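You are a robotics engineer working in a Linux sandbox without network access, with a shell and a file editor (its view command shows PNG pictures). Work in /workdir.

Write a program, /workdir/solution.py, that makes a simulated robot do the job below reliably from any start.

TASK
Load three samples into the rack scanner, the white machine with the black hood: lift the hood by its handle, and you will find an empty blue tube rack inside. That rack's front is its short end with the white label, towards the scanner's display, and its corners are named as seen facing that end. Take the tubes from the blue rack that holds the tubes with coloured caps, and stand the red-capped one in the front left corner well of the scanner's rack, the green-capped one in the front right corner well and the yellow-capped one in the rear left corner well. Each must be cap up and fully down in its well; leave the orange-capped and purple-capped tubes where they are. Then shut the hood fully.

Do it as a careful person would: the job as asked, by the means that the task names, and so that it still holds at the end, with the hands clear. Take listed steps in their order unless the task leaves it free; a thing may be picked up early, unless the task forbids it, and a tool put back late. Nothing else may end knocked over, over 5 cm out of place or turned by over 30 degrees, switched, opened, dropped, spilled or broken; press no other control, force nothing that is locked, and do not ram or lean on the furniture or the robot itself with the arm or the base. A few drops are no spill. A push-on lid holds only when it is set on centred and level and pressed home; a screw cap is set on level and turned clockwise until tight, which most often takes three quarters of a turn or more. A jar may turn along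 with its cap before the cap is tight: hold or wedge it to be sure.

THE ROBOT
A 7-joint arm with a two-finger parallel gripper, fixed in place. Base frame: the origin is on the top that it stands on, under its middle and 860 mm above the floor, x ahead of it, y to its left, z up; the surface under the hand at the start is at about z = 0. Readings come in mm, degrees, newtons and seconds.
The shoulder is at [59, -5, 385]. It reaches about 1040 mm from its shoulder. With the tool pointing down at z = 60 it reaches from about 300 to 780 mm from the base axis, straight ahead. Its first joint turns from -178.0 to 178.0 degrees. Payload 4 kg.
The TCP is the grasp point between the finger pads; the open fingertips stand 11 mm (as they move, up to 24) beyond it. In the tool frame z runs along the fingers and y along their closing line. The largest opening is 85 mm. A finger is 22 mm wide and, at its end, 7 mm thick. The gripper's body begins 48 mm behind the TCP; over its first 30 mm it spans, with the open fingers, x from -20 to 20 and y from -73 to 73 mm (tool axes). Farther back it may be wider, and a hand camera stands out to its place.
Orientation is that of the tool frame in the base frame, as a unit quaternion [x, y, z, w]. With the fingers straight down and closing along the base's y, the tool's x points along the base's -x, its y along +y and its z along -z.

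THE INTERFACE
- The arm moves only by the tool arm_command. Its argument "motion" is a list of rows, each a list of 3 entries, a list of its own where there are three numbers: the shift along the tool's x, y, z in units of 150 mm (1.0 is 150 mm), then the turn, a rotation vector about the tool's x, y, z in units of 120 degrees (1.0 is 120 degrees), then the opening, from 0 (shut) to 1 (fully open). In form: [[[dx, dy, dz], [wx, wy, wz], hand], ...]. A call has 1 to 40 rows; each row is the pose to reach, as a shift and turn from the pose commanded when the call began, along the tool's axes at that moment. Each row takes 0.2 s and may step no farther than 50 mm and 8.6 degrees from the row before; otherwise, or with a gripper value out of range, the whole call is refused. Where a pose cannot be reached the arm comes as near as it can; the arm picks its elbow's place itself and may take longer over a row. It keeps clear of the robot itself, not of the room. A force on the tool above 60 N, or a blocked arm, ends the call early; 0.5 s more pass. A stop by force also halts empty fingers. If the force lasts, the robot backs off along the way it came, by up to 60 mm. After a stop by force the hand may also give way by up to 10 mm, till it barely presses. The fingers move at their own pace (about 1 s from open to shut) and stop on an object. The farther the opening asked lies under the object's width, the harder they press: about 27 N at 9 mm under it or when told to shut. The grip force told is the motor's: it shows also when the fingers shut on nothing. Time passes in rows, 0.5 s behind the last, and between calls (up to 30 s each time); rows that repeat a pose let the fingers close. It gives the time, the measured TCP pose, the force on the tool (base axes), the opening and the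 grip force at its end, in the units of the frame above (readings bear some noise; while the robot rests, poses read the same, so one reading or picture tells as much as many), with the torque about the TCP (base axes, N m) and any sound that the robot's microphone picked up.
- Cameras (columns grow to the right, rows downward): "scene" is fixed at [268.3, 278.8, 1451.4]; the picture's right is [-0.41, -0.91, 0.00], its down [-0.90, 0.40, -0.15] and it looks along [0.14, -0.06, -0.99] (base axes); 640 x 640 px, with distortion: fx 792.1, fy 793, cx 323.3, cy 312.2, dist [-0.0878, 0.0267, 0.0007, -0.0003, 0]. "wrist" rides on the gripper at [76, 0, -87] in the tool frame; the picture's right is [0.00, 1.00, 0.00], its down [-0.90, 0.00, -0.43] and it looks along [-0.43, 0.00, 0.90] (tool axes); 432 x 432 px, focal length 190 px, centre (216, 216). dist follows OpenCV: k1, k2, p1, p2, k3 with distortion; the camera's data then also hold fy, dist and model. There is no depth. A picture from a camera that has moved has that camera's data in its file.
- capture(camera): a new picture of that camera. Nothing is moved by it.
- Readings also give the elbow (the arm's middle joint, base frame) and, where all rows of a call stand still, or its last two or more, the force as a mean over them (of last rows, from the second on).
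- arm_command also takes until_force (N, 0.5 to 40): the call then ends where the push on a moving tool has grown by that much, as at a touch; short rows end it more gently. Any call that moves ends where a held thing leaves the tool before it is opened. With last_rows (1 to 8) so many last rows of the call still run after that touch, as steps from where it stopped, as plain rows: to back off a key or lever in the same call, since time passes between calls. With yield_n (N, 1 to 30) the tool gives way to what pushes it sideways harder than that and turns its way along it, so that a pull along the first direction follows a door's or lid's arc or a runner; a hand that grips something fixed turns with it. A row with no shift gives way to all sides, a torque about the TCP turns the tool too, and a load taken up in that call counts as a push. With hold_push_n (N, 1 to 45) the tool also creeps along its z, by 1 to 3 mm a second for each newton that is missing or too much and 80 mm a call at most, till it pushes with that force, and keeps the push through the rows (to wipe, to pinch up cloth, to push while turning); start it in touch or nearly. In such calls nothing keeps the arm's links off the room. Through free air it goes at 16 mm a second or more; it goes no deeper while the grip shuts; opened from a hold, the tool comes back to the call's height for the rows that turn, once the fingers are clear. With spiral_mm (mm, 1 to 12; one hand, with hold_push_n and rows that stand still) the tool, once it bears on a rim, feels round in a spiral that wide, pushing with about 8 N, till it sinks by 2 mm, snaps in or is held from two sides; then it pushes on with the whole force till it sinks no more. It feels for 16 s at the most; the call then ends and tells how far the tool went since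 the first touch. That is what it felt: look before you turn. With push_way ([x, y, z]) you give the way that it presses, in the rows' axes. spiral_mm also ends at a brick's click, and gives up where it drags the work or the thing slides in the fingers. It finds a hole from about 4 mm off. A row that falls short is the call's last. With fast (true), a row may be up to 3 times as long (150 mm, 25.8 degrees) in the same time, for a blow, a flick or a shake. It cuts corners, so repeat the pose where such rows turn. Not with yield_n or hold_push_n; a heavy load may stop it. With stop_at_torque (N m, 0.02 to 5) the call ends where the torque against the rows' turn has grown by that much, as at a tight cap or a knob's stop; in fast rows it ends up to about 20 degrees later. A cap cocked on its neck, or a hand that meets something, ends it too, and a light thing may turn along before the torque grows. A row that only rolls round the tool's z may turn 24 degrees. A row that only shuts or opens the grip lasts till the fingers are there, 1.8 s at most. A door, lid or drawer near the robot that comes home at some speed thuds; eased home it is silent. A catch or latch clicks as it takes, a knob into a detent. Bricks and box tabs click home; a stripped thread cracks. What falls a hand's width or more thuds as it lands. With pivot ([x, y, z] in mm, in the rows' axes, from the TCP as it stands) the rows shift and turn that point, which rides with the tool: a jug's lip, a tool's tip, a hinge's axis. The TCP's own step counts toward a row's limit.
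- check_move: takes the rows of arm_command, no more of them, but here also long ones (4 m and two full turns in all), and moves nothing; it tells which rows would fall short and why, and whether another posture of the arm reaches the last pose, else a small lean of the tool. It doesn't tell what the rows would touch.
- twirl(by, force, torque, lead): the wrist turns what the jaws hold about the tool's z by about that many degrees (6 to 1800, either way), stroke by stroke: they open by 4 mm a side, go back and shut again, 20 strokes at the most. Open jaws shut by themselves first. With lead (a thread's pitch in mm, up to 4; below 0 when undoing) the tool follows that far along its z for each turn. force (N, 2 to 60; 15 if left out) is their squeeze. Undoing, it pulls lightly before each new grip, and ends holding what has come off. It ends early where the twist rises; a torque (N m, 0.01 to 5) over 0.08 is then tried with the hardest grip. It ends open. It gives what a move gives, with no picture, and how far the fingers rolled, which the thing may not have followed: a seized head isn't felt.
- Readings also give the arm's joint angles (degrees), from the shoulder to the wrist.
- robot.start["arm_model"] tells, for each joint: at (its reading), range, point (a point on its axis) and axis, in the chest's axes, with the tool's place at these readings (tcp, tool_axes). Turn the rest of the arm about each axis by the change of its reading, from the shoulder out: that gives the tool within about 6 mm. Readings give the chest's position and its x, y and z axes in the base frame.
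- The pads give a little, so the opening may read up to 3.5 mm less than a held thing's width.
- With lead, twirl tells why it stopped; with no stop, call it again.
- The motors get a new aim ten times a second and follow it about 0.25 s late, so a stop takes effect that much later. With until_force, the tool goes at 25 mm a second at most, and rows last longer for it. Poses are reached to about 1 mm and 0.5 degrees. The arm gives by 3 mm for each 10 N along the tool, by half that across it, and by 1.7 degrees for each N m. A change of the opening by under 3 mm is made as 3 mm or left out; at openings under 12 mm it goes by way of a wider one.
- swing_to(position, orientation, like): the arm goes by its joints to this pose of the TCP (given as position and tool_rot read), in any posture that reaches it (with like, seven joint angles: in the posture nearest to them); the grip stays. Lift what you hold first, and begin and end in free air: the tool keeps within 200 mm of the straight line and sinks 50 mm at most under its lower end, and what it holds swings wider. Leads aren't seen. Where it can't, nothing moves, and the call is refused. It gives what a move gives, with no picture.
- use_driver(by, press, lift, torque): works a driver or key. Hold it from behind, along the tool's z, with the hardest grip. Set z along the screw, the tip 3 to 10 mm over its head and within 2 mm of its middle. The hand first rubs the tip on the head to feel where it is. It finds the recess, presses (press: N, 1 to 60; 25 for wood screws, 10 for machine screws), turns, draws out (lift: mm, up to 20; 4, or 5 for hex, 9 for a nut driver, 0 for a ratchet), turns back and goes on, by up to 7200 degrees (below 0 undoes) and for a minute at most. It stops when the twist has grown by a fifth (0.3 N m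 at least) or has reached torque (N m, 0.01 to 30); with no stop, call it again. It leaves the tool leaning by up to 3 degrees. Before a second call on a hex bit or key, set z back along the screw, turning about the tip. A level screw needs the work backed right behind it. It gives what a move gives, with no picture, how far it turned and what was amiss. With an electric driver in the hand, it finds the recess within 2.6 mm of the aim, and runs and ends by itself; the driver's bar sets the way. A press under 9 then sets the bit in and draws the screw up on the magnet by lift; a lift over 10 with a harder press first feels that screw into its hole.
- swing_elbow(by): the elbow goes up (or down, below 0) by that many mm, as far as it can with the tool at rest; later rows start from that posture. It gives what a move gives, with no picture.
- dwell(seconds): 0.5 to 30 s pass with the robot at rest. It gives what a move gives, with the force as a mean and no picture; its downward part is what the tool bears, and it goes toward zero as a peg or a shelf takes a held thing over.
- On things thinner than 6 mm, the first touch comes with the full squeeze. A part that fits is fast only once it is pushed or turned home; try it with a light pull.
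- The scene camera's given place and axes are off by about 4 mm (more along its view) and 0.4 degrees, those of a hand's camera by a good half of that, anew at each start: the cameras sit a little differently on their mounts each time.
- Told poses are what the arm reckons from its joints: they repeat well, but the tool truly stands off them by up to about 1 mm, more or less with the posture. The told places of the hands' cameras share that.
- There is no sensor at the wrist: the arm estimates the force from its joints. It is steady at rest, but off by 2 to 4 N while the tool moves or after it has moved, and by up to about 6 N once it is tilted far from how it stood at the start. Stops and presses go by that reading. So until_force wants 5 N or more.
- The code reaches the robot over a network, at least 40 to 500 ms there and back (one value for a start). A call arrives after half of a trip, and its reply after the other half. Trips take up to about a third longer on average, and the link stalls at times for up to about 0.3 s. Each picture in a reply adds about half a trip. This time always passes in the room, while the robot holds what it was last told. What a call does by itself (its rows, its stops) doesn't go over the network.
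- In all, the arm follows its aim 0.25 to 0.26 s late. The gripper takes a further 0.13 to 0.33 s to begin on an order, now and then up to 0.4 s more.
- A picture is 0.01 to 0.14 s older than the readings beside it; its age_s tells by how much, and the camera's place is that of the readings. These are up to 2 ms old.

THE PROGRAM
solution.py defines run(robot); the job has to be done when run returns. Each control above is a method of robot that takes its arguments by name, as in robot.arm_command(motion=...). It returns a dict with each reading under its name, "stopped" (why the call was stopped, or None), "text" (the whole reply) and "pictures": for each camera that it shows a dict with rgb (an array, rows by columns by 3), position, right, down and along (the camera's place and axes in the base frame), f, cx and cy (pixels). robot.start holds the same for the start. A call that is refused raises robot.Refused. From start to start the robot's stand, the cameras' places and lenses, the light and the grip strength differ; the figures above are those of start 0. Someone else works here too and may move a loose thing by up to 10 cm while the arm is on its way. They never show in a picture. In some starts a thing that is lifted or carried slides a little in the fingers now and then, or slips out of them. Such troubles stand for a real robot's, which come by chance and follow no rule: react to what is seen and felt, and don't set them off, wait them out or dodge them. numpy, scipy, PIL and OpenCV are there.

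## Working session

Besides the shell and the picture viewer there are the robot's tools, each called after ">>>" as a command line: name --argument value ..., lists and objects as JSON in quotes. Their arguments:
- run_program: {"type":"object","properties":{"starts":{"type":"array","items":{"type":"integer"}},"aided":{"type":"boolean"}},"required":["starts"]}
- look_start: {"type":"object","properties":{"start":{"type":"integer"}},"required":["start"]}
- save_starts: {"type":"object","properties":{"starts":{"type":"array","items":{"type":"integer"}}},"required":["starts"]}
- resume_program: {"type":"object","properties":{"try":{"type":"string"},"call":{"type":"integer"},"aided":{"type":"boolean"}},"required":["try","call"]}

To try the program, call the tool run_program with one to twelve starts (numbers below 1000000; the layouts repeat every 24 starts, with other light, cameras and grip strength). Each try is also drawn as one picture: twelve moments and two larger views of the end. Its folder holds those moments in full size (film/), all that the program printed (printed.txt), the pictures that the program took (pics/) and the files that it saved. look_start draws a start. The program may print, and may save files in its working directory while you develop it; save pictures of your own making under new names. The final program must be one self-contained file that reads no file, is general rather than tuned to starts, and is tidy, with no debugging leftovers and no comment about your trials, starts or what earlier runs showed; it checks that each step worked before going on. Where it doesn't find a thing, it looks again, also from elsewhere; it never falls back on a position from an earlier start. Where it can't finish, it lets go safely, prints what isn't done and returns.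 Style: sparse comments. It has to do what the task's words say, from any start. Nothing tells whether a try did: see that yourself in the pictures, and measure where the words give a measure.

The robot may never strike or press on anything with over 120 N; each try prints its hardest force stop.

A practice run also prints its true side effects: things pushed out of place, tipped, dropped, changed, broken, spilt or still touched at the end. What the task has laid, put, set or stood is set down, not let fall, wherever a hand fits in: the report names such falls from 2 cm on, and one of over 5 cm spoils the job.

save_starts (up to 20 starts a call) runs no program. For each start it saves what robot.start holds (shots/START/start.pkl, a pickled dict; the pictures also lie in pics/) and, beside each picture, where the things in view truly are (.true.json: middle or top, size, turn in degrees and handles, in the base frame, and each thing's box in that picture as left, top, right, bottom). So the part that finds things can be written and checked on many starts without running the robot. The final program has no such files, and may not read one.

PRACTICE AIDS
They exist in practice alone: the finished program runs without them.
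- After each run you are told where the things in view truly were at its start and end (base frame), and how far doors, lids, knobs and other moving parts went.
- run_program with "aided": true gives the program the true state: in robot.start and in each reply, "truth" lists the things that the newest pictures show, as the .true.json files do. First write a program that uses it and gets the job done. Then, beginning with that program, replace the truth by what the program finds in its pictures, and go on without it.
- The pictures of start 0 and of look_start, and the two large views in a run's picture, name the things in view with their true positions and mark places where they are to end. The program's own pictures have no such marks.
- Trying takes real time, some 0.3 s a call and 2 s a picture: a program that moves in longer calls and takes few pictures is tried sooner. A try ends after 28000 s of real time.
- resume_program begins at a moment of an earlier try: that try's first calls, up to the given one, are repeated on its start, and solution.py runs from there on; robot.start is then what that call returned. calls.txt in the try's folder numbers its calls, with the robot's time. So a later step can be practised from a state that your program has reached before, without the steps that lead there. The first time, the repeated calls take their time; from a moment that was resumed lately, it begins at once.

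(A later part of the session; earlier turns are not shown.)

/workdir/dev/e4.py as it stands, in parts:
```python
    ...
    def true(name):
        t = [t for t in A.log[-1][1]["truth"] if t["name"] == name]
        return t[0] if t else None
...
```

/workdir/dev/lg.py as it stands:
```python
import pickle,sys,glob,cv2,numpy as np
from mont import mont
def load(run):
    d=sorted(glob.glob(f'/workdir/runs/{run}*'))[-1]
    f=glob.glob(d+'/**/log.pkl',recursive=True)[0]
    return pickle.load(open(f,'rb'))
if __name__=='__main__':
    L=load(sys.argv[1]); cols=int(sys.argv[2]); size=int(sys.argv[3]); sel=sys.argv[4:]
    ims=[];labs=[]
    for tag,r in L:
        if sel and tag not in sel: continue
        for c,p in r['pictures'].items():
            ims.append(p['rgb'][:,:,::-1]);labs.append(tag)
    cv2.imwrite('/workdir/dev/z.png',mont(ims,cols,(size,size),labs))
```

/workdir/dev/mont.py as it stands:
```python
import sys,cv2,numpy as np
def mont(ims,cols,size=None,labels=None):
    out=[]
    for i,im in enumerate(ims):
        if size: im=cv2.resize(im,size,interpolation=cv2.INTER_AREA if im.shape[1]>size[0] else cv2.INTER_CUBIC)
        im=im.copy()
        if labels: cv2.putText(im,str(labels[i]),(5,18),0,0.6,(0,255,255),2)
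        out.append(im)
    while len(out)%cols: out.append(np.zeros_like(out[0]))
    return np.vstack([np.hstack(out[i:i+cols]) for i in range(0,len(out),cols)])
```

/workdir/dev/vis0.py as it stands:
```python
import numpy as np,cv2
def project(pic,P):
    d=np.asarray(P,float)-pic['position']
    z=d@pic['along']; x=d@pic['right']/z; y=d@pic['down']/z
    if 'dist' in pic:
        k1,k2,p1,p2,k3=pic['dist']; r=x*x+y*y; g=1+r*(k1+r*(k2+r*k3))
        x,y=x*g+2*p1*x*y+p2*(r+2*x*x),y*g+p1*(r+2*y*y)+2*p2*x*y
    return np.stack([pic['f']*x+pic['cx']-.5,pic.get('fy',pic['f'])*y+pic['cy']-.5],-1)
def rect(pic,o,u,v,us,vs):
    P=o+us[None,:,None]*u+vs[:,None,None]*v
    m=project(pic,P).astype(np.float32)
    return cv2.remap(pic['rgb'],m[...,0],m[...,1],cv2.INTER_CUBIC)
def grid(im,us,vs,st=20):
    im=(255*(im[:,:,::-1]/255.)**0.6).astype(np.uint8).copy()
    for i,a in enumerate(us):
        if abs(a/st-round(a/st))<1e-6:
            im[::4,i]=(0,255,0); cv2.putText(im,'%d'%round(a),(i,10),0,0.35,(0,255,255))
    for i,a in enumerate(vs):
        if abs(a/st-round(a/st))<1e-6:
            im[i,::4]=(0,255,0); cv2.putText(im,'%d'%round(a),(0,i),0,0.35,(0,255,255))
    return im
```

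View /workdir/dev/z.png

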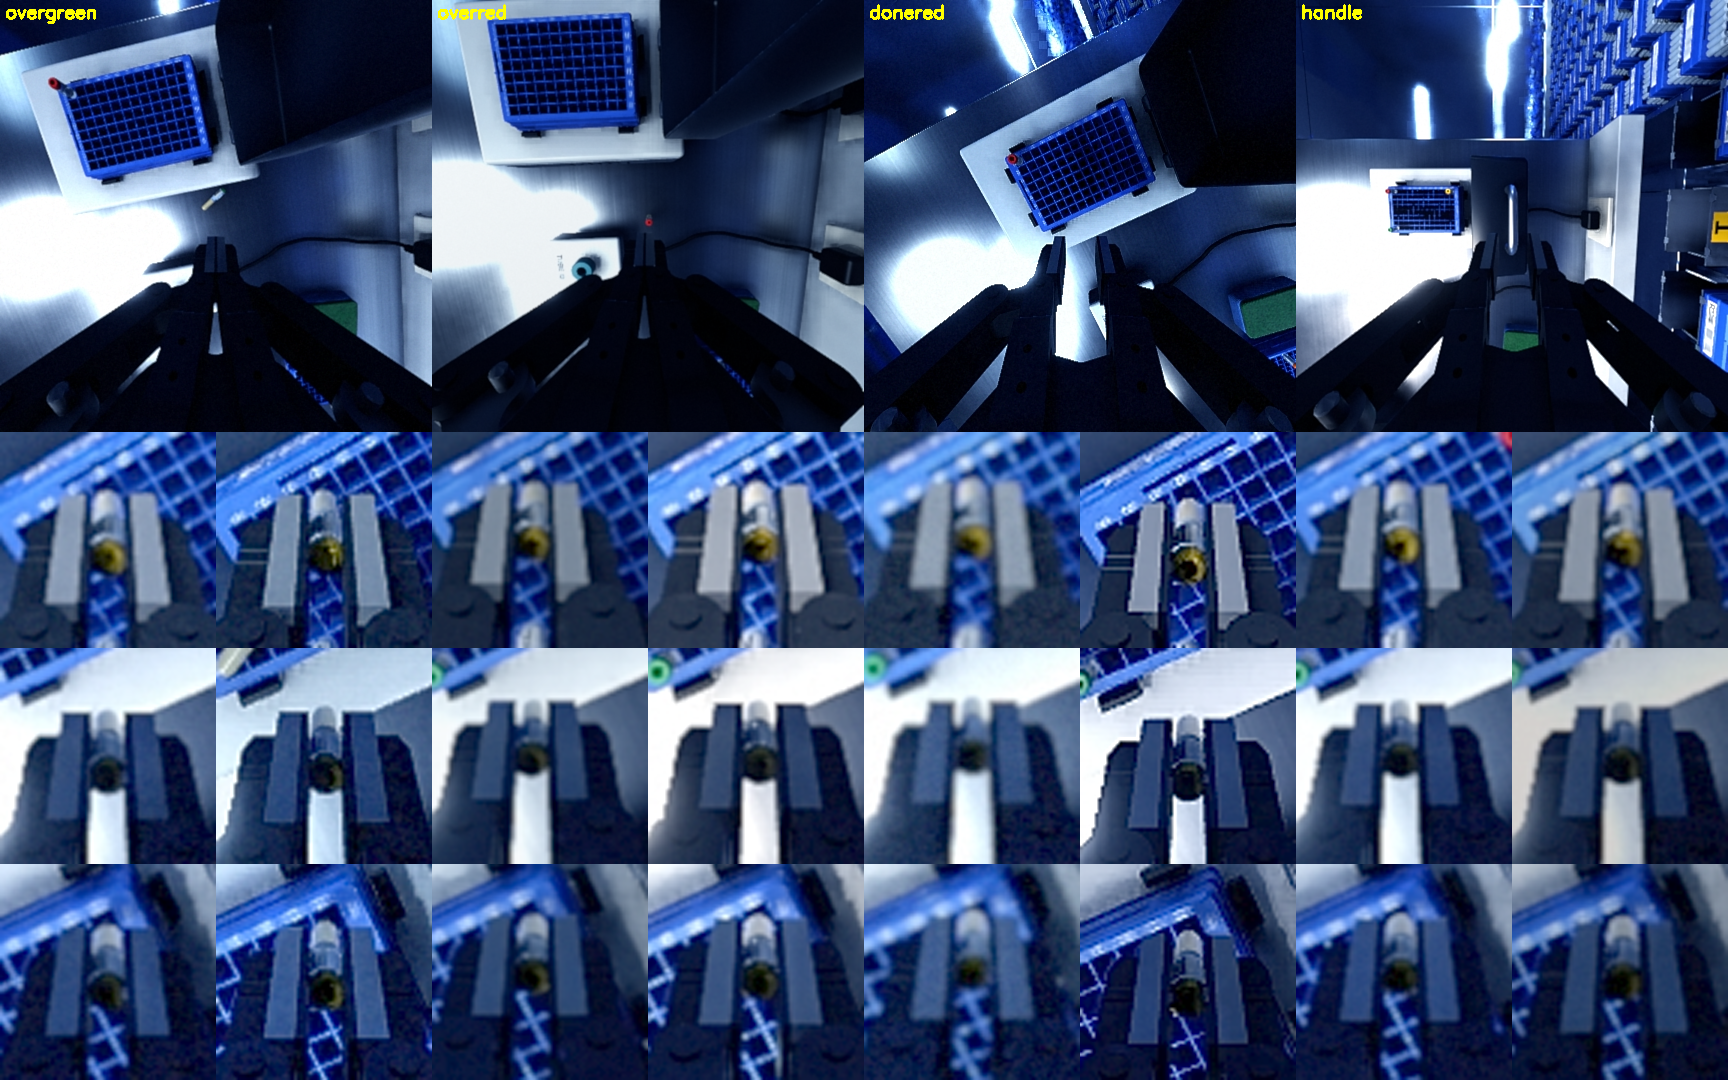

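```bash
cd /workdir/dev
cat > t2.py <<'E'
from vis0 import *
from lg import *
UP=np.array([0,0,1.])
a=[]
for i,tag,c,z in ((1,'in_lo',(0,90),99),(1,'srcred',(-430,-90),25),(2,'in_lo',(0,90),99),(2,'srcred',(-430,-90),25)):
    L=dict(load('007_start%d'%i))
    h=[t for t in L['start']['truth'] if t['name']=='scanner hood'][0]
    ax=np.array(h['axis']);ax/=np.linalg.norm(ax);piv=np.array(h['pivot'])*[1,1,0];fw=np.cross(UP,ax)
    us=np.arange(-220,220)/4;vs=np.arange(-300,300)/4
    a.append(grid(rect(L[tag]['pictures']['wrist'],piv+z*UP+c[0]*ax+c[1]*fw,-ax,fw,us,vs),us,vs,50))
cv2.imwrite('z.png',np.hstack(a))
E
python3 t2.py
```

```text
(no output)
```

View /workdir/dev/z.png

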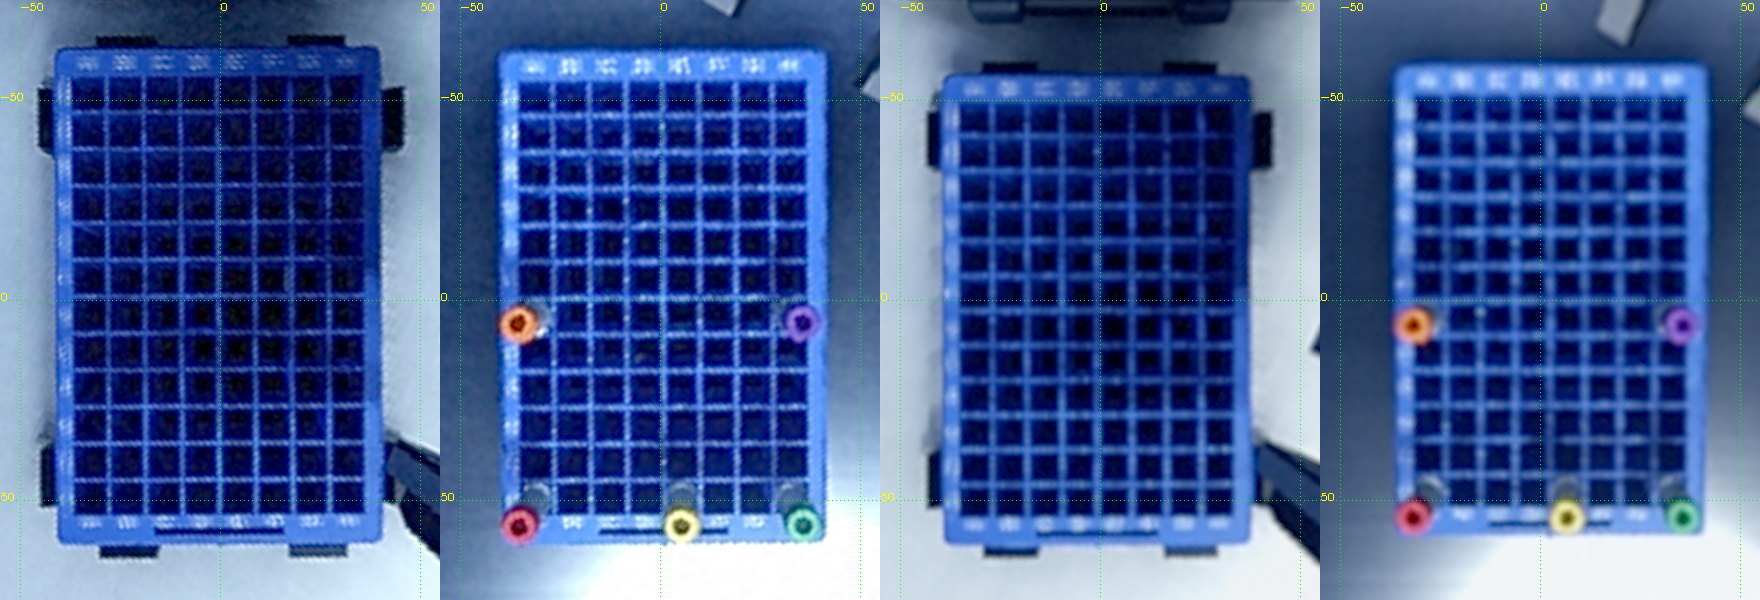

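```bash
cd /workdir/dev; cat > p0_head.py <<'E'
"""Opens the rack scanner, stands three colour-capped tubes in its rack and shuts it."""
import itertools

import cv2
import numpy as np
from scipy.ndimage import gaussian_filter1d, map_coordinates
from scipy.optimize import least_squares
from scipy.spatial.transform import Rotation as Rot

UP = np.array([0.0, 0.0, 1.0])
FLAT = np.array([1.0, 1.0, 0.0])

# Sizes in mm. A pose is (x, y, z, yaw in degrees); a rack's lies under its middle.
PITCH, RACK_TOP, WELL_FLOOR, TUBE = 9.0, 25.0, 2.0, 42.0
WELLS = np.array([[(i - 3.5) * PITCH, (j - 5.5) * PITCH, 0] for i in range(8) for j in range(12)])

# The scanner's pose lies under its hinge: x to the left as one faces it, y to its front.
DECK_TOP, HOOD_TOP, HOOD_OPEN = 72.0, 131.0, 100.0
HINGE = np.array([0.0, 0.0, 80.0])
HANDLE = np.array([0.0, 194.0, 110.0])
NEST = np.array([0.0, 90.0, 74.0])
ORDER = {"red": (31.5, 49.5, 0), "green": (-31.5, 49.5, 0), "yellow": (31.5, -49.5, 0)}


class Failed(Exception):
    pass


def unit(v):
    return np.asarray(v, float) / np.linalg.norm(v)


def turn(axis, degrees):
    return Rot.from_rotvec(unit(axis) * np.radians(degrees)).as_matrix()


def heading(degrees):
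    return np.array([np.cos(np.radians(degrees)), np.sin(np.radians(degrees)), 0.0])


def wrapped(degrees, period=360):
    return (degrees + period / 2) % period - period / 2


def axes(pose):
    return np.column_stack([heading(pose[3]), heading(pose[3] + 90), UP])


def placed(pose, local):
    return np.asarray(local, float) @ axes(pose).T + pose[:3]


def within(pose, points):
    return (np.asarray(points, float) - pose[:3]) @ axes(pose)


def lattice(*ranges):
    return np.array(list(itertools.product(*ranges)), float)

E
cat > p1_vision.py <<'E'

# ---------------------------------------------------------------- seeing

class View:
    """A picture; `mount` corrects the told camera by a shift and a turn in its own axes."""

    def __init__(self, pic, mount=None):
        self.pic, self.on_hand = pic, mount is not None
        self.mount = np.zeros(6) if mount is None else mount
        self.rgb = np.asarray(pic["rgb"], np.float32)
        self.grey, self.blue = self.rgb.mean(2), self.rgb[..., 2].copy()
        self.focal = np.array([pic["f"], pic.get("fy", pic["f"])])
        self.centre = np.array([pic["cx"], pic["cy"]]) - 0.5

    def camera(self, mount=None):
        mount = self.mount if mount is None else mount
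        told = np.column_stack([self.pic[k] for k in ("right", "down", "along")])
        return self.pic["position"] + told @ mount[:3], told @ Rot.from_rotvec(np.radians(mount[3:])).as_matrix()

    def pixels(self, points):
        eye, rot = self.camera()
        d = (points - eye) @ rot
        depth = np.maximum(d[..., 2], 1e-3)
        x, y = np.clip(d[..., 0] / depth, -1.3, 1.3), np.clip(d[..., 1] / depth, -1.3, 1.3)
        if "dist" in self.pic:
            k1, k2, p1, p2, k3 = self.pic["dist"]
            r = x * x + y * y
            g = 1 + r * (k1 + r * (k2 + r * k3))
            x, y = x * g + 2 * p1 * x * y + p2 * (r + 2 * x * x), y * g + 2 * p2 * x * y + p1 * (r + 2 * y * y)
        return np.stack([x, y], -1) * self.focal + self.centre

    def shows(self, points):
        u, v = np.moveaxis(self.pixels(points), -1, 0)
        rows, cols = self.grey.shape
        inside = (u > 1) & (v > 1) & (u < cols - 2) & (v < rows - 2)
        if self.on_hand:
            inside &= v < self.centre[1] + 10 + 0.5 * np.maximum(abs(u - self.centre[0]) - 100, 0)
        return inside

    def sample(self, image, points):
        u, v = np.moveaxis(self.pixels(points), -1, 0)
        if image.ndim == 3:
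            return np.stack([map_coordinates(image[..., c], [v, u], order=1) for c in range(3)], -1)
        return map_coordinates(image, [v, u], order=1)

    def plan(self, image, middle, half, step):
        """The picture laid out on the level plane round `middle`, and that plane's points."""
        ticks = np.arange(-half, half + step, step)
        x, y = np.meshgrid(ticks, ticks)
        points = np.stack([x, y, 0 * x], -1) + middle
        return self.sample(image, points), points


def matches(view, model, middle, half, yaws, count):
    """The poses at which the model's top face fits the picture best."""
    image, points = view.plan(model.tone(view), middle + model.top * UP, half + model.radius, model.step)
    n = int(model.radius / model.step)
    x, y = np.meshgrid(*[np.arange(-n, n + 1) * model.step] * 2)
    image = cv2.GaussianBlur(image, (0, 0), 0.5)
    best, best_yaw = np.full(image.shape, -1.0), np.zeros(image.shape)
    for yaw in yaws:
        c, s, _ = heading(yaw)
        face, mask = (a.astype(np.float32) for a in model.face(c * x + s * y, c * y - s * x))
        face = (face - face[mask > 0].mean()) * mask
        mean, square = (cv2.filter2D(a, -1, mask / mask.sum()) for a in (image, image * image))
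        spread = np.sqrt((np.maximum(square - mean * mean, 0) + 0.2) * mask.sum())
        score = cv2.filter2D(image, -1, face / np.linalg.norm(face)) / spread
        best_yaw[score > best] = yaw
        best = np.maximum(best, score)
    best[~view.shows(points) | (abs(points - middle)[..., :2].max(-1) > half)] = -1
    poses = []
    while len(poses) < count and best.max() > 0.3:
        at = np.unravel_index(best.argmax(), best.shape)
        poses.append(np.array([*points[at][:2], middle[2], best_yaw[at]]))
        best[np.linalg.norm(points - points[at], axis=-1) < model.apart] = -1
    return poses


def trace(view, model, pose, reach):
    """Looks across each of the model's lines for it; gives the marks found and their rays."""
    points, normals, kinds, weights = model.marks(within(pose, view.camera()[0]))
    across = np.arange(-reach - 3, reach + 3.01, 0.25)
    along = np.linspace(-2.5, 2.5, 6)[:, None] * np.cross(UP, normals)[:, None, None]
    patch = placed(pose, points[:, None, None] + across[:, None, None] * normals[:, None, None] + along)
    shown = view.shows(patch).all((1, 2))
    profile = view.sample(model.lines(view), patch).mean(2)
    ridge = -gaussian_filter1d(profile, 4 * model.blur, order=2, mode="nearest") * (4 * model.blur) ** 2
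    edge = -gaussian_filter1d(profile, 3, order=1, mode="nearest") * 3
    answer = np.where(kinds[:, None] == 0, ridge, edge * kinds[:, None])[:, 12:-12]
    top = answer.argmax(1)
    at = np.clip(top, 1, answer.shape[1] - 2)
    a, b, c = (answer[np.arange(len(at)), at + k] for k in (-1, 0, 1))
    offset = across[12 + at] + 0.125 * (c - a) / np.maximum(2 * b - a - c, 1e-6)
    good = shown & (top == at) & (b > 1 + 0.02 * profile.mean(1))
    eye, rot = view.camera()
    rays = (placed(pose, points + offset[:, None] * normals) - eye) @ rot
    return points[good], normals[good], weights[good], rays[good], len(points)


def misfit(view, traced, pose, mount=None):
    points, normals, _, rays, _ = traced
    eye, rot = view.camera(mount)
    eye, rays = within(pose, eye), rays @ rot.T @ axes(pose)
    hits = eye + rays * ((points[:, 2] - eye[2]) / rays[:, 2])[:, None]
    return ((hits - points) * normals).sum(1)


def fit(views, model, pose, z_slack, mount_trust=None):
    """Refines a pose; with `mount_trust` also the camera mount that the views share.

    Gives the pose and, for each view, the share of the model's lines that lie where they should.
    """
    first, mount = pose.copy(), views[0].mount
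    first_mount = mount.copy()
    for reach in model.reaches:
        traced = [trace(v, model, pose, reach) for v in views]

        def errors(x):
            tried = None if mount_trust is None else x[4:]
            e = np.concatenate([misfit(v, t, x[:4], tried) * t[2] for v, t in zip(views, traced)]) / model.scatter
            priors = [(x[:4] - first) / [50, 50, z_slack, 50]]
            if mount_trust is not None:
                priors.append((x[4:] - first_mount) / mount_trust)
            return np.concatenate([0.5 * np.sign(e) * np.sqrt(np.log1p(e * e)), *priors])

        x = least_squares(errors, pose if mount_trust is None else np.r_[pose, mount], ftol=1e-6).x
        pose = x[:4]
        if mount_trust is not None:
            mount[:] = x[4:]
    return pose, [np.sum(abs(misfit(v, t, pose)) < 2.5 * model.scatter) / t[4] for v, t in zip(views, traced)]


def locate(view, model, middle, half, yaws=None):
    """The model's pose within `half` of `middle`, or None."""
    found, best = None, model.enough
    for rough in matches(view, model, middle, half, model.yaws if yaws is None else yaws, 4):
        pose, (share,) = fit([view], model, rough, 4)
        if share > best and model.confirmed(view, pose):
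            found, best = pose, share
    return found


class Rack:
    top, radius, step, apart, yaws = RACK_TOP, 74, 2.0, 6, np.arange(0, 180, 3)
    blur, scatter, reaches, enough = 0.9, 0.2, (3.5, 2, 1.5), 0.5

    @staticmethod
    def tone(view):
        return np.sqrt(view.blue)

    @staticmethod
    def lines(view):
        return view.blue

    @staticmethod
    def face(x, y):
        walls = np.maximum(*(np.exp(-wrapped(a, PITCH) ** 2 / 3) for a in (x, y)))
        rim = np.clip(np.maximum(abs(x) - 36, abs(y) - 54) / 2 + 0.7, 0, 1)
        return np.maximum(0.7 * walls, rim), (abs(x) < 39.5) & (abs(y) < 60)

    @staticmethod
    def marks(eye):
        long_walls = lattice(np.arange(-3, 4), np.arange(-5.5, 6), [0]) * PITCH
        cross_walls = lattice(np.arange(-3.5, 4), np.arange(-5, 6), [0]) * PITCH
        normals = np.array([[1.0, 0, 0]] * len(long_walls) + [[0, 1.0, 0]] * len(cross_walls))
        return np.vstack([long_walls, cross_walls]) + RACK_TOP * UP, normals, np.zeros(len(normals)), np.ones(len(normals))

    @staticmethod
    def confirmed(view, pose):
        """On all four sides the last row of wells is dark and the rim beyond it bright."""
        for k, sign in itertools.product((0, 1), (-1, 1)):
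            row = WELLS[sign * WELLS[:, k] == WELLS[:, k].max()] + RACK_TOP * UP
            wells, rim = (np.median(view.sample(view.blue, placed(pose, row + np.eye(3)[k] * sign * d))) for d in (0, 6))
            if rim < 1.15 * wells:
                return False
        return True

E
cat > tv.py <<'E'
exec(open('p0_head.py').read()+open('p1_vision.py').read())
from lg import load,mont
import pickle,json,time
np.set_printoptions(precision=2,suppress=True,linewidth=200)
def truepose(things):
    h=[t for t in things if t['name']=='scanner hood'][0]
    return np.array([*h['pivot'][:2],0,np.degrees(np.arctan2(h['axis'][1],h['axis'][0]))])
E
cat > t3.py <<'E'
from tv import *
M={}
for i in range(8):
    L=dict(load('007_start%d'%i)); S=truepose(L['start']['truth'])
    m=np.zeros(6)
    V=lambda t: View(L[t]['pictures']['wrist'],m)
    vs=[V(t) for t in ('in0','in90','in-90','in_mid','in_lo')]
    t0=time.time()
    ps=[locate(v,Rack,placed(S,NEST),15,S[3]+np.array([-2,0,2])) for v in vs]
    print(i,[p is not None for p in ps],time.time()-t0)
    p=np.mean([p for p in ps if p is not None],0)
    p,sh=fit(vs,Rack,p,1.5,np.array([3,3,4,.3,.3,.3]))
    print('  pose',within(S,p[:3]),round(p[3]-S[3],2),'mount',m,np.array(sh),round(time.time()-t0,1))
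    print('  ',*[within(p,fit([v],Rack,p,4)[0][:3]) for v in vs])
    q=locate(V('srcred'),Rack,placed(S,[-430,-90,0]),120); print('   src',within(S,q[:3]),round(wrapped(q[3]-S[3],180),2))
    M[i]=m
pickle.dump(M,open('mounts.pkl','wb'))
E
python3 t3.py
```

```text
0 [True, True, False, True, True] 0.9990737438201904
  pose [ 0.92 90.29 73.16] 0.01 mount [ 0.54 -1.86  0.79 -0.13 -0.15  0.02] [0.87 0.98 0.47 0.99 0.97] 1.2
   [-0.02  0.05 -0.29] [-0.09  0.01 -0.06] [-0.13  0.01  0.32] [ 0.12 -0.13 -0.35] [ 0.    0.03 -0.02]
   src [-428.98  -90.83   -1.4 ] -0.03
1 [True, True, False, True, True] 0.991734504699707
  pose [-0.97 89.29 77.08] -0.18 mount [ 1.24  1.37  0.85  0.1  -0.46  0.36] [0.86 1.   0.44 1.   0.98] 1.3
   [-0.28 -0.12 -0.34] [-0.    0.03 -0.01] [ 0.13 -0.22 -0.69] [0.02 0.02 0.11] [ 0.09 -0.02 -0.55]
   src [-431.32  -91.78    1.89] -0.2
2 [True, True, True, True, True] 0.5923702716827393
  pose [ 0.61 90.99 72.08] 0.15 mount [ 0.36 -1.   -3.76 -0.57  0.48  0.03] [0.85 0.92 0.36 1.   0.99] 0.8
   [-0.1   0.05  0.21] [ 0.16 -0.13  0.28] [0.11 0.8  0.97] [-0.17  0.19  0.55] [-0.03 -0.05  0.03]
   src [-430.68  -90.69   -3.42] 0.07
3 [True, True, False, True, True] 1.0077285766601562
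  pose [-0.28 89.52 73.41] -0.19 mount [ 0.13  1.91  1.73  0.27 -0.24  0.15] [0.85 0.99 0.47 1.   0.98] 1.2
   [-0.12  0.02 -0.43] [ 0.03  0.05 -0.39] [ 0.24 -0.28 -0.41] [0.01 0.01 0.03] [ 0.03 -0.   -0.04]
   src [-429.74  -90.44   -0.58] -0.22
4 [True, True, False, True, True] 0.6185595989227295
  pose [ 0.44 89.73 72.38] -0.01 mount [ 0.42  0.62  0.34 -0.04 -0.24 -0.07] [0.85 0.99 0.47 1.   0.99] 0.8
   [0.05 0.03 0.38] [ 0.06  0.04 -0.28] [-0.19  0.19  0.49] [-0.07  0.07  0.19] [ 0.01 -0.   -0.01]
   src [-430.    -89.91   -2.17] -0.04
5 [True, True, False, True, True] 0.7847790718078613
  pose [ 0.31 90.55 73.2 ] 0.01 mount [ 0.49 -3.47 -1.5  -0.13 -0.16  0.09] [0.85 1.   0.42 1.   0.98] 1.0
   [-0.11 -0.28 -0.77] [0.06 0.06 0.01] [-0.21  0.22  0.13] [-0.05  0.06  0.19] [ 0.01 -0.01 -0.1 ]
   src [-429.66  -90.03   -1.1 ] -0.03
6 [True, True, False, True, True] 0.8110690116882324
  pose [ 0.43 90.03 71.23] 0.15 mount [ 0.08 -1.65 -1.53 -0.43  0.27  0.05] [0.81 0.99 0.49 0.99 0.98] 1.0
   [0.19 0.27 0.82] [-0.17 -0.07  0.39] [-0.37  0.09  0.56] [ 0.14 -0.15 -0.42] [-0.03  0.02 -0.19]
   src [-429.73  -89.77   -2.47] 0.11
7 [True, True, False, True, True] 0.6679198741912842
  pose [ 0.13 90.75 74.57] -0.43 mount [-0.29  0.54  2.17 -0.08 -0.05  0.34] [0.84 0.98 0.48 1.   0.98] 0.8
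   [-0.03 -0.02 -0.93] [-0.07  0.05 -0.32] [-0.2   0.07  0.62] [-0.05  0.05  0.18] [0.01 0.01 0.03]
   src [-428.95  -90.88    0.14] -0.31
```

```bash
cd /workdir/dev; cat > t4.py <<'E'
from tv import *
import sys
def tool(r):
    pic=r['pictures']['wrist']
    return np.array(r['position']),Rot.from_quat(r['tool_rot']).as_matrix()
def cross(xs,prof,rising):
    d=gaussian_filter1d(prof,5,order=1)*(1 if rising else -1)
    return xs[d.argmax()]
for i in range(8):
  L=dict(load('007_start%d'%i)); S=truepose(L['start']['truth'])
  for zs,tags in ((0.1,('in0','in90','in-90','in_mid','in_lo')),(0.1,('in0','in90','in-90'))):
    m=np.zeros(6)
    V=lambda t: View(L[t]['pictures']['wrist'],m)
    vs=[V(t) for t in tags]
    p=np.mean([locate(v,Rack,placed(S,NEST),15,S[3]+np.array([-2,0,2])) for v in vs[:2]],0); p[2]=74
    p,sh=fit(vs,Rack,p,zs,np.array([2,2,3,.2,.2,.2]))
    r=L['overyellow'];v=V('overyellow');P,R=tool(r)
    T=lambda x,y,z: np.stack(np.broadcast_arrays(x,y,z),-1)@R.T+P
    zz=np.arange(18,30,.1); yy=np.arange(-16,16,.1)
    tip=[cross(zz,v.sample(v.grey,T(11.,y+np.arange(-1.5,1.6,.5)[:,None],zz)).mean(0),True) for y in (-8,8)]
    pr=v.sample(v.grey,T(11.,yy,np.arange(17,22.)[:,None])).mean(0)
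    e=[cross(yy[:90],pr[:90],False),cross(yy[-90:],pr[-90:],True)]
    pr=v.sample(v.grey,T(-11.,yy,np.arange(-5,10.)[:,None])).mean(0)
    e2=[cross(yy[80:160],pr[80:160],True),cross(yy[160:240],pr[160:240],False)]
    print(i,'pose',within(S,p[:3]),'mount',m,'tip',np.array(tip),'mid',np.array([np.mean(e),np.mean(e2)]),'w',np.array([e[1]-e[0],e2[1]-e2[0]]),r['finger_gap'])
E
python3 t4.py
```

```text
0 pose [ 0.66 90.31 73.99] mount [ 0.74 -1.41  0.03 -0.1  -0.2   0.06] tip [20.4 20.2] mid [0.35 0.4 ] w [19.5  7.8] 8.4
0 pose [ 0.72 90.27 74.  ] mount [-0.11 -1.   -0.08  0.01  0.02  0.  ] tip [20.  19.9] mid [-0.25  0.1 ] w [19.1  7.8] 8.4
1 pose [-0.   89.27 74.01] mount [ 0.24 -0.32  3.76  0.01 -0.18  0.22] tip [20.1 20. ] mid [0.05 0.2 ] w [19.3  7. ] 8.2
1 pose [ 0.04 89.25 74.01] mount [ 0.16 -0.46  3.64 -0.01 -0.12 -0.03] tip [20.2 20.2] mid [0.15 0.35] w [19.3  7.1] 8.2
2 pose [-0.   91.03 74.01] mount [ 1.06  0.14 -5.56 -0.5   0.29  0.1 ] tip [22.1 22. ] mid [0.2 0.1] w [19.8  7.8] 8.4
2 pose [ 0.11 91.16 73.99] mount [ 2.41  1.67 -4.85 -0.09 -0.06 -0.02] tip [21. 21.] mid [0.85 0.85] w [19.5  7.7] 8.4
3 pose [-0.44 89.53 73.99] mount [ 0.23  2.15  1.17  0.26 -0.27  0.16] tip [20.1 19.7] mid [0.75 0.55] w [19.3  7.3] 8.0
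3 pose [-0.38 89.43 74.  ] mount [-0.7   1.14  0.68 -0.01  0.   -0.  ] tip [20.8 20.4] mid [0.45 0.3 ] w [19.5  7.4] 8.0
4 pose [-0.05 89.75 73.98] mount [ 0.84  1.45 -1.18 -0.01 -0.36 -0.  ] tip [19.8 19.8] mid [0.3 0.3] w [19.2  8. ] 8.5
4 pose [ 0.01 89.73 74.  ] mount [-0.04  1.33 -1.08 -0.03 -0.12 -0.03] tip [19.9 19.9] mid [-0.05 -0.05] w [19.1  8.1] 8.5
5 pose [ 0.06 90.56 74.  ] mount [ 0.68 -3.03 -2.24 -0.1  -0.21  0.11] tip [20.3 21.1] mid [-0.1 -0.2] w [20.2  7.4] 8.4
5 pose [ 0.12 90.54 74.  ] mount [ 0.52 -2.68 -2.35 -0.01 -0.16 -0.  ] tip [20.  20.9] mid [-0.1  -0.15] w [20.   7.3] 8.4
6 pose [-0.43 90.06 73.99] mount [ 0.98 -0.16 -4.14 -0.36  0.03  0.16] tip [19.7 19.6] mid [-0.   -0.05] w [19.8  7.9] 8.4
6 pose [-0.29 90.11 74.  ] mount [ 0.47  0.99 -3.6  -0.04  0.17  0.02] tip [19.2 19.2] mid [-0.1  -0.15] w [19.6  7.7] 8.4
7 pose [ 0.31 90.74 74.  ] mount [-0.47  0.24  2.71 -0.1   0.01  0.31] tip [20.7 20.5] mid [0.3  0.05] w [19.8  7.9] 8.4
7 pose [ 0.42 90.68 74.  ] mount [-0.85  0.65  2.19  0.    0.12  0.04] tip [20.1 20.1] mid [0.2 0.1] w [19.8  7.8] 8.4
```

```bash
cd /workdir/dev; sed -i 's/p,sh=fit(vs,Rack,p,1.5,np.array(\[3,3,4,.3,.3,.3\]))/p[2]=74;p,sh=fit(vs,Rack,p,.1,np.array([2,2,3,.2,.2,.2]))/' t3.py; python3 t3.py >/dev/null; cat > t2.py <<'E'
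from tv import *
from vis0 import grid
M=pickle.load(open('mounts.pkl','rb'))
a=[]
for i in (0,1,2,4):
  for tag in ('scan0','scan90','scan-90'):
    L=dict(load('007_start%d'%i));S=truepose(L['start']['truth'])
    v=View(L[tag]['pictures']['wrist'],M[i])
    us=np.arange(-150,150)/1.5;vs=np.arange(-75,360)/1.5
    x,y=np.meshgrid(-us,vs)
    a.append(grid(v.sample(v.rgb,placed(S,np.stack([x,y,0*x+72],-1))).astype(np.uint8),us,vs,100))
cv2.imwrite('z.png',mont(a,6))
E
python3 t2.py
```

```text
(no output)
```

View /workdir/dev/z.png

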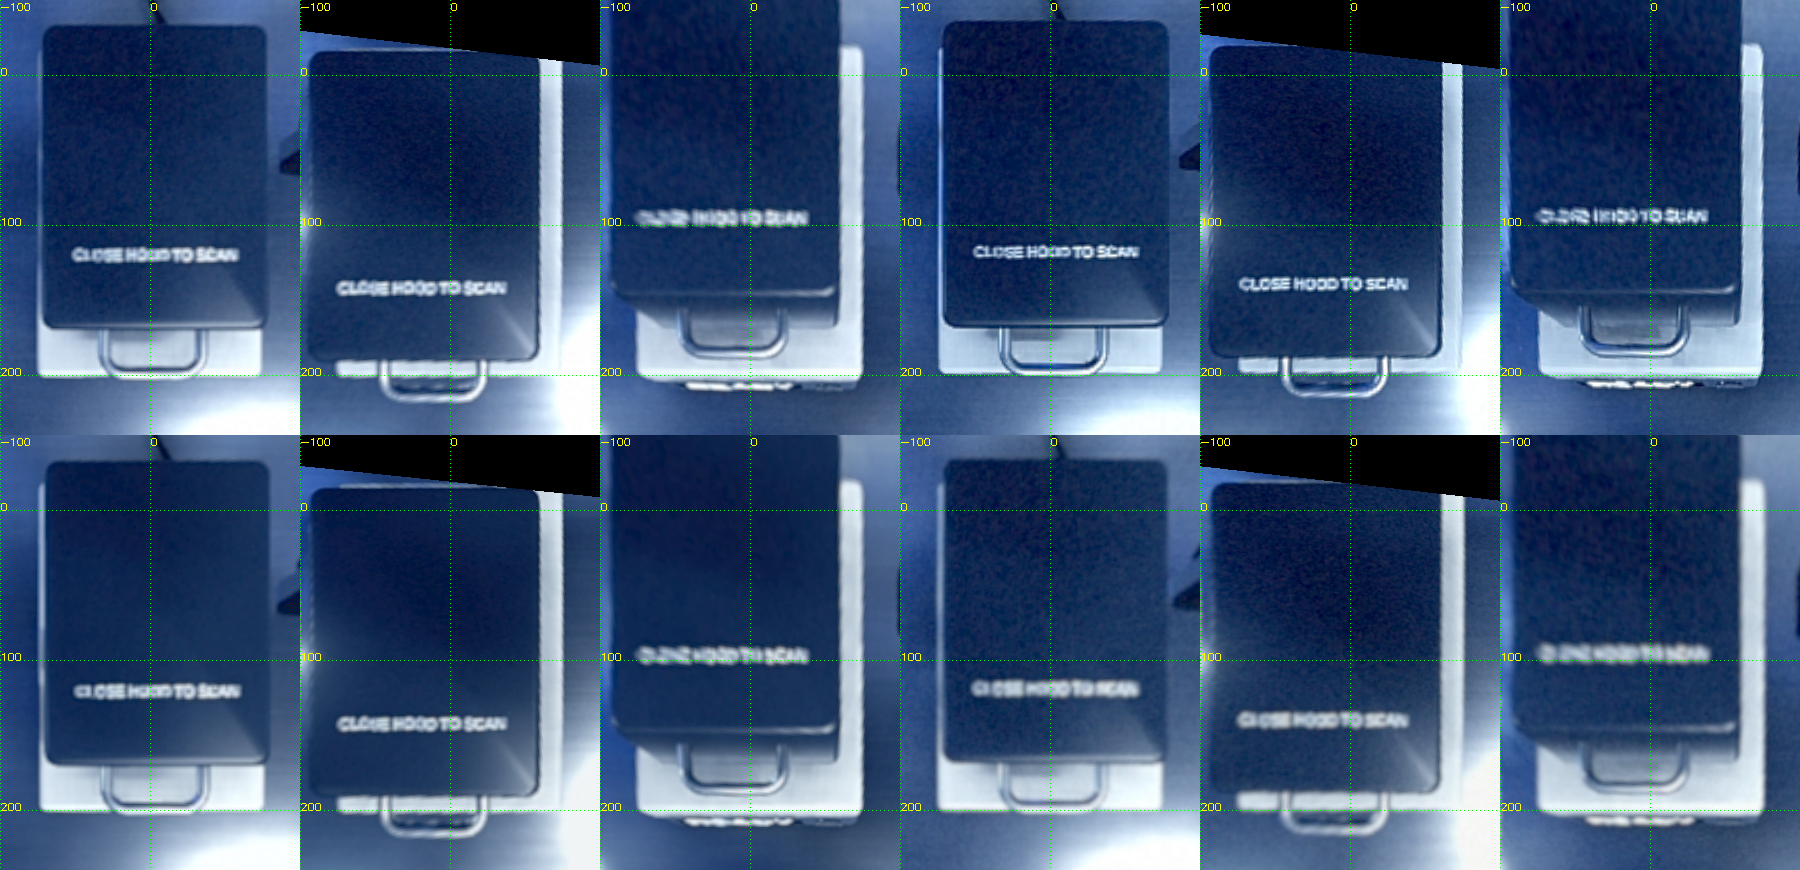

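```bash
cd /workdir/dev; cat >> p1_vision.py <<'E'

class Scanner:
    """The shut scanner: a dark hood with one line of white lettering on a white deck."""
    top, radius, step, apart, yaws = HOOD_TOP, 165, 3.5, 12, np.arange(0, 360, 4)
    blur, scatter, reaches, enough = 2.5, 0.6, (9, 5, 3), 0.45
    hood, deck, lettering = (57.5, 10.0, 167.0), (75.0, -20.0, 200.0), 130.0

    @staticmethod
    def tone(view):
        return np.sqrt(view.grey)

    @staticmethod
    def lines(view):
        return 16 * np.sqrt(view.grey)

    @classmethod
    def face(cls, x, y):
        side, rear, front = cls.hood
        words = np.exp(-(y - cls.lettering) ** 2 / 16) * np.clip((46 - abs(x)) / 4, 0, 1)
        return words, (abs(x) < side - 4) & (y > rear + 5) & (y < front - 8)

    @classmethod
    def marks(cls, eye):
        def outline(side, rear, front, z, kind):
            rows = [(s * side, y, z, s, 0, 0, kind) for s in (-1, 1) for y in np.arange(rear + 14, front - 13, 8)]
            return rows + [(x, y, z, 0, s, 0, kind) for s, y in ((-1, rear), (1, front))
                           for x in np.linspace(14 - side, side - 14, 14)]

        side, rear, front = cls.hood
        deck = np.array(outline(*cls.deck, DECK_TOP - 1, 1))
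        hidden = np.zeros(len(deck), bool)
        for z in (DECK_TOP + 20, HOOD_TOP - 20, HOOD_TOP):
            p = deck[:, :3] + (eye - deck[:, :3]) * (z - DECK_TOP) / (eye[2] - DECK_TOP)
            hidden |= (abs(p[:, 0]) < side + 3) & (p[:, 1] > rear - 3) & (p[:, 1] < front + 3)
        hood = np.array(outline(*cls.hood, HOOD_TOP - 2, -1))
        facing = ((eye - hood[:, :3]) * hood[:, 3:6]).sum(1) > 5
        words = [(x, cls.lettering, HOOD_TOP, 0, 1, 0, 0) for x in np.linspace(-40, 40, 14)]
        rows = np.vstack([deck[~hidden], hood[~facing], words])
        return rows[:, :3], rows[:, 3:6], rows[:, 6], np.ones(len(rows))

    @classmethod
    def confirmed(cls, view, pose):
        points, normals, kinds, _ = cls.marks(within(pose, view.camera()[0]))
        deck = placed(pose, (points - 3 * normals)[kinds == 1])
        words = placed(pose, points[kinds == 0])
        dark = np.median(view.sample(view.grey, placed(pose, lattice((-40, 0, 40), (40, 75, 110), [HOOD_TOP]))))
        deck = deck[view.shows(deck)]
        return len(deck) > 5 and all(np.median(view.sample(view.grey, p)) > 1.5 * dark + 10 for p in (deck, words))

E
cat > t5.py <<'E'
from tv import *
M=pickle.load(open('mounts.pkl','rb'))
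G={}
for i in range(8):
    L=dict(load('007_start%d'%i)); S=truepose(L['start']['truth'])
    tags=('scan0','scan90','scan-90')
    vs=[View(L[t]['pictures']['wrist'],M[i]) for t in tags]
    for t,v in zip(tags,vs):
        tr=trace(v,Scanner,S,4); e=misfit(v,tr,S)
        for P,N,x in zip(tr[0],tr[1],e): G.setdefault((int(P[2]),int(N[0]),int(N[1]),t),[]).append(x)
    m=np.zeros(6)
    vs=[View(L[t]['pictures']['wrist'],m) for t in tags]
    ps=[locate(v,Scanner,S[:3],40,S[3]+np.arange(-8,9,4)) for v in vs]
    p=[p for p in ps if p is not None][0]; p[2]=0
    p,sh=fit(vs,Scanner,p,.1,np.array([2,2,3,.2,.2,.2]))
    print(i,[q is not None for q in ps],within(S,placed(p,HANDLE)),round(p[3]-S[3],2),np.array(sh),m-M[i])
for k in sorted(G): print(k,len(G[k]),np.percentile(G[k],[15,50,85]))
E
python3 t5.py
```

```text
0 [True, True, False] [  1.56 195.31 110.01] -0.03 [0.47 0.59 0.26] [-0.83  0.16  4.38  0.13  0.21 -0.02]
1 [True, False, False] [  1.32 193.57 110.01] 0.16 [0.43 0.63 0.23] [ 0.03 -0.41  3.57 -0.03  0.05 -0.22]
2 [True, True, False] [  0.36 196.3  110.  ] -0.31 [0.59 0.55 0.31] [-0.01  1.32  5.52  0.42 -0.15 -0.01]
3 [True, False, False] [  0.51 194.51 110.  ] -0.03 [0.46 0.64 0.29] [-0.95 -1.48  4.3  -0.29  0.25 -0.13]
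4 [True, False, False] [  0.38 194.52 110.  ] -0.12 [0.67 0.64 0.25] [-1.46 -0.25  4.5   0.05  0.34  0.04]
5 [False, True, False] [  1.43 195.57 110.01] 0.05 [0.4  0.58 0.25] [-0.36  0.15  5.09  0.07  0.12 -0.1 ]
6 [True, True, False] [ -0.71 195.49 110.  ] -0.0 [0.67 0.53 0.3 ] [-0.98  1.28  5.11  0.35  0.11 -0.07]
7 [True, False, False] [  0.43 196.52 110.01] -0.06 [0.68 0.56 0.3 ] [-0.52  0.29  4.24  0.12 -0.04 -0.26]
(71, -1, 0, 'scan-90') 73 [-0.24  0.08  1.21]
(71, -1, 0, 'scan90') 172 [-0.52 -0.02  0.77]
(71, 0, 1, 'scan-90') 101 [1.82 2.84 3.6 ]
(71, 0, 1, 'scan0') 96 [0.01 0.92 2.13]
(71, 0, 1, 'scan90') 99 [-0.3   0.67  1.72]
(71, 1, 0, 'scan-90') 32 [-0.37  0.44  1.32]
(71, 1, 0, 'scan0') 200 [-0.8  -0.04  0.79]
(129, -1, 0, 'scan-90') 12 [2.06 2.53 3.22]
(129, -1, 0, 'scan90') 132 [2.41 2.96 3.37]
(129, 0, -1, 'scan0') 106 [1.78 2.31 2.75]
(129, 0, -1, 'scan90') 23 [1.53 2.28 2.85]
(129, 0, 1, 'scan0') 91 [0.25 2.61 3.54]
(129, 0, 1, 'scan90') 112 [0.77 1.76 2.63]
(129, 1, 0, 'scan-90') 29 [1.44 2.29 2.63]
(129, 1, 0, 'scan0') 136 [1.56 1.95 2.73]
(129, 1, 0, 'scan90') 136 [0.33 1.84 2.98]
(131, 0, 1, 'scan0') 103 [-0.84 -0.06  0.67]
(131, 0, 1, 'scan90') 112 [-0.7   0.19  1.03]
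```

```bash
cd /workdir/dev; sed -i 's/(57.5, 10.0, 167.0)/(59.8, 8.0, 169.3)/' p1_vision.py; python3 t5.py | head -8; cat > t6.py <<'E'
from tv import *
import glob,sys
for i in (map(int,sys.argv[1:]) if sys.argv[1:] else range(24)):
    s=pickle.load(open(f'../shots/{i}/start.pkl','rb'))
    S=truepose(json.load(open(f'../shots/{i}/pics/000_scene.true.json'))['things'])
    o=[i]
    v=View(s['pictures']['scene'])
    t0=time.time()
    p=locate(v,Scanner,np.array([300,200,0.]),700)
    q=locate(v,Rack,np.array([300,200,0.]),600)
    print(i,p is not None and (within(S,p[:3]),round(float(wrapped(p[3]-S[3])),1),round(float(fit([v],Scanner,p,4)[1][0]),2)),q is not None and (within(S,q[:3]),round(float(wrapped(q[3]-S[3],180)),1),round(float(fit([v],Rack,q,4)[1][0]),2)),round(time.time()-t0,1))
E
python3 t6.py | sed 's/array//g'
```

```text
0 [True, True, False] [  0.47 194.65 110.  ] 0.04 [0.69 0.83 0.16] [-0.84  0.77  0.89  0.19  0.21 -0.07]
1 [True, True, False] [ -0.29 193.28 110.  ] 0.21 [0.73 0.83 0.23] [-0.43  0.33  0.32 -0.06  0.09 -0.21]
2 [True, True, False] [  0.18 194.65 109.99] -0.13 [0.71 0.84 0.19] [ 0.81  1.41  1.14  0.49 -0.16 -0.08]
3 [True, False, False] [ -0.54 193.91 110.  ] -0.0 [0.73 0.79 0.18] [-0.91 -0.73  0.93 -0.21  0.25 -0.19]
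4 [True, False, False] [ -0.31 193.8  110.  ] -0.12 [0.69 0.77 0.17] [-0.87  0.08  1.04  0.03  0.27 -0.07]
5 [True, True, False] [ -0.14 195.03 110.  ] 0.04 [0.72 0.83 0.19] [-0.67  0.72  1.79  0.09  0.17 -0.08]
6 [True, True, False] [ -0.64 194.06 110.  ] 0.0 [0.74 0.82 0.16] [ 0.01  1.36  1.45  0.42  0.11 -0.15]
7 [True, False, False] [  0.4  195.35 110.  ] -0.04 [0.72 0.74 0.17] [ 0.18  0.55  0.94  0.11 -0.01 -0.33]
0 (([3.31, 5.73, 4.78]), 0.0, 0.79) False 11.0
1 (([ 0.55,  2.7 , -1.38]), 0.1, 0.9) (([-427.03,  -87.65,   -5.46]), 0.1, 0.91) 10.9
2 (([-1.44, -4.77,  4.23]), -0.2, 0.89) (([-431.51,  -93.04,    1.48]), -0.3, 0.95) 9.3
3 False (([-418.33,  -88.61,   -7.53]), -0.4, 0.91) 8.4
4 (([-3.39,  2.48,  0.61]), 0.2, 0.75) (([-425.74,  -87.13,   -6.77]), 0.2, 0.95) 8.8
5 (([  5.43, -14.65,  -4.04]), 0.1, 0.99) (([-422.7 , -103.07,  -11.74]), -0.1, 0.95) 9.8
6 (([ 4.13, -1.99,  6.77]), 0.1, 0.99) (([-420.65,  -87.14,   -7.52]), 0.1, 0.95) 9.9
7 (([-2.31,  1.72,  3.37]), -0.3, 0.86) (([-430.55,  -86.52,   -2.32]), -0.2, 0.92) 11.4
8 (([2.49, 0.74, 0.59]), 0.2, 0.98) (([-426.99,  -90.05,   -4.72]), 0.2, 0.94) 11.3
9 (([0.45, 4.54, 2.17]), 0.1, 0.77) (([-428.37,  -86.96,   -2.22]), 0.1, 0.87) 10.1
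10 (([-8.49,  7.19,  3.39]), 0.1, 0.59) (([-441.94,  -85.31,   12.89]), 0.1, 0.97) 9.0
11 (([1.41, 9.7 , 6.03]), -0.3, 0.81) (([-425.2 ,  -78.65,    2.32]), -0.3, 0.84) 9.5
12 (([-3.57, -2.54,  4.45]), -0.1, 0.78) (([-428.83,  -91.12,    0.02]), -0.1, 0.95) 10.0
13 (([ 5.42, -1.4 ,  1.87]), 0.1, 0.98) (([-423.99,  -90.91,   -4.41]), 0.1, 0.94) 9.6
14 (([-5.34, 12.63,  5.44]), 0.1, 0.84) (([-434.87,  -78.75,    3.47]), 0.3, 0.93) 9.1
15 (([-7.67,  2.93, -3.2 ]), 0.1, 0.9) False 8.5
16 (([-8.06,  3.07,  3.3 ]), 0.2, 0.81) (([-430.39,  -89.15,   -2.02]), 0.1, 0.85) 8.9
17 (([-2.94,  1.04,  0.94]), -0.0, 0.89) (([-432.03,  -88.19,   -3.87]), -0.0, 0.92) 9.5
18 (([-7.92, -9.15,  6.91]), -0.4, 0.86) (([-436.58,  -97.47,    3.15]), -0.5, 0.78) 8.1
19 (([-4.5 ,  1.65,  1.7 ]), -0.2, 0.97) (([-434.06,  -86.66,   -1.25]), -0.1, 0.89) 7.5
20 (([-8.02,  6.21,  0.16]), -0.3, 0.76) (([-435.01,  -81.07,   -2.44]), -0.2, 0.94) 7.8
21 (([ -0.37, -10.15,   3.78]), -0.3, 0.85) (([-426.98,  -97.56,    0.59]), -0.5, 0.92) 8.3
22 (([ 2.43, -3.68,  9.56]), -0.4, 0.9) (([-422.7 ,  -91.61,    4.52]), -0.4, 0.68) 10.1
23 (([-8.17, -1.92,  5.43]), 0.1, 0.96) (([-431.7 ,  -94.33,   -2.79]), 0.0, 0.9) 8.1
```

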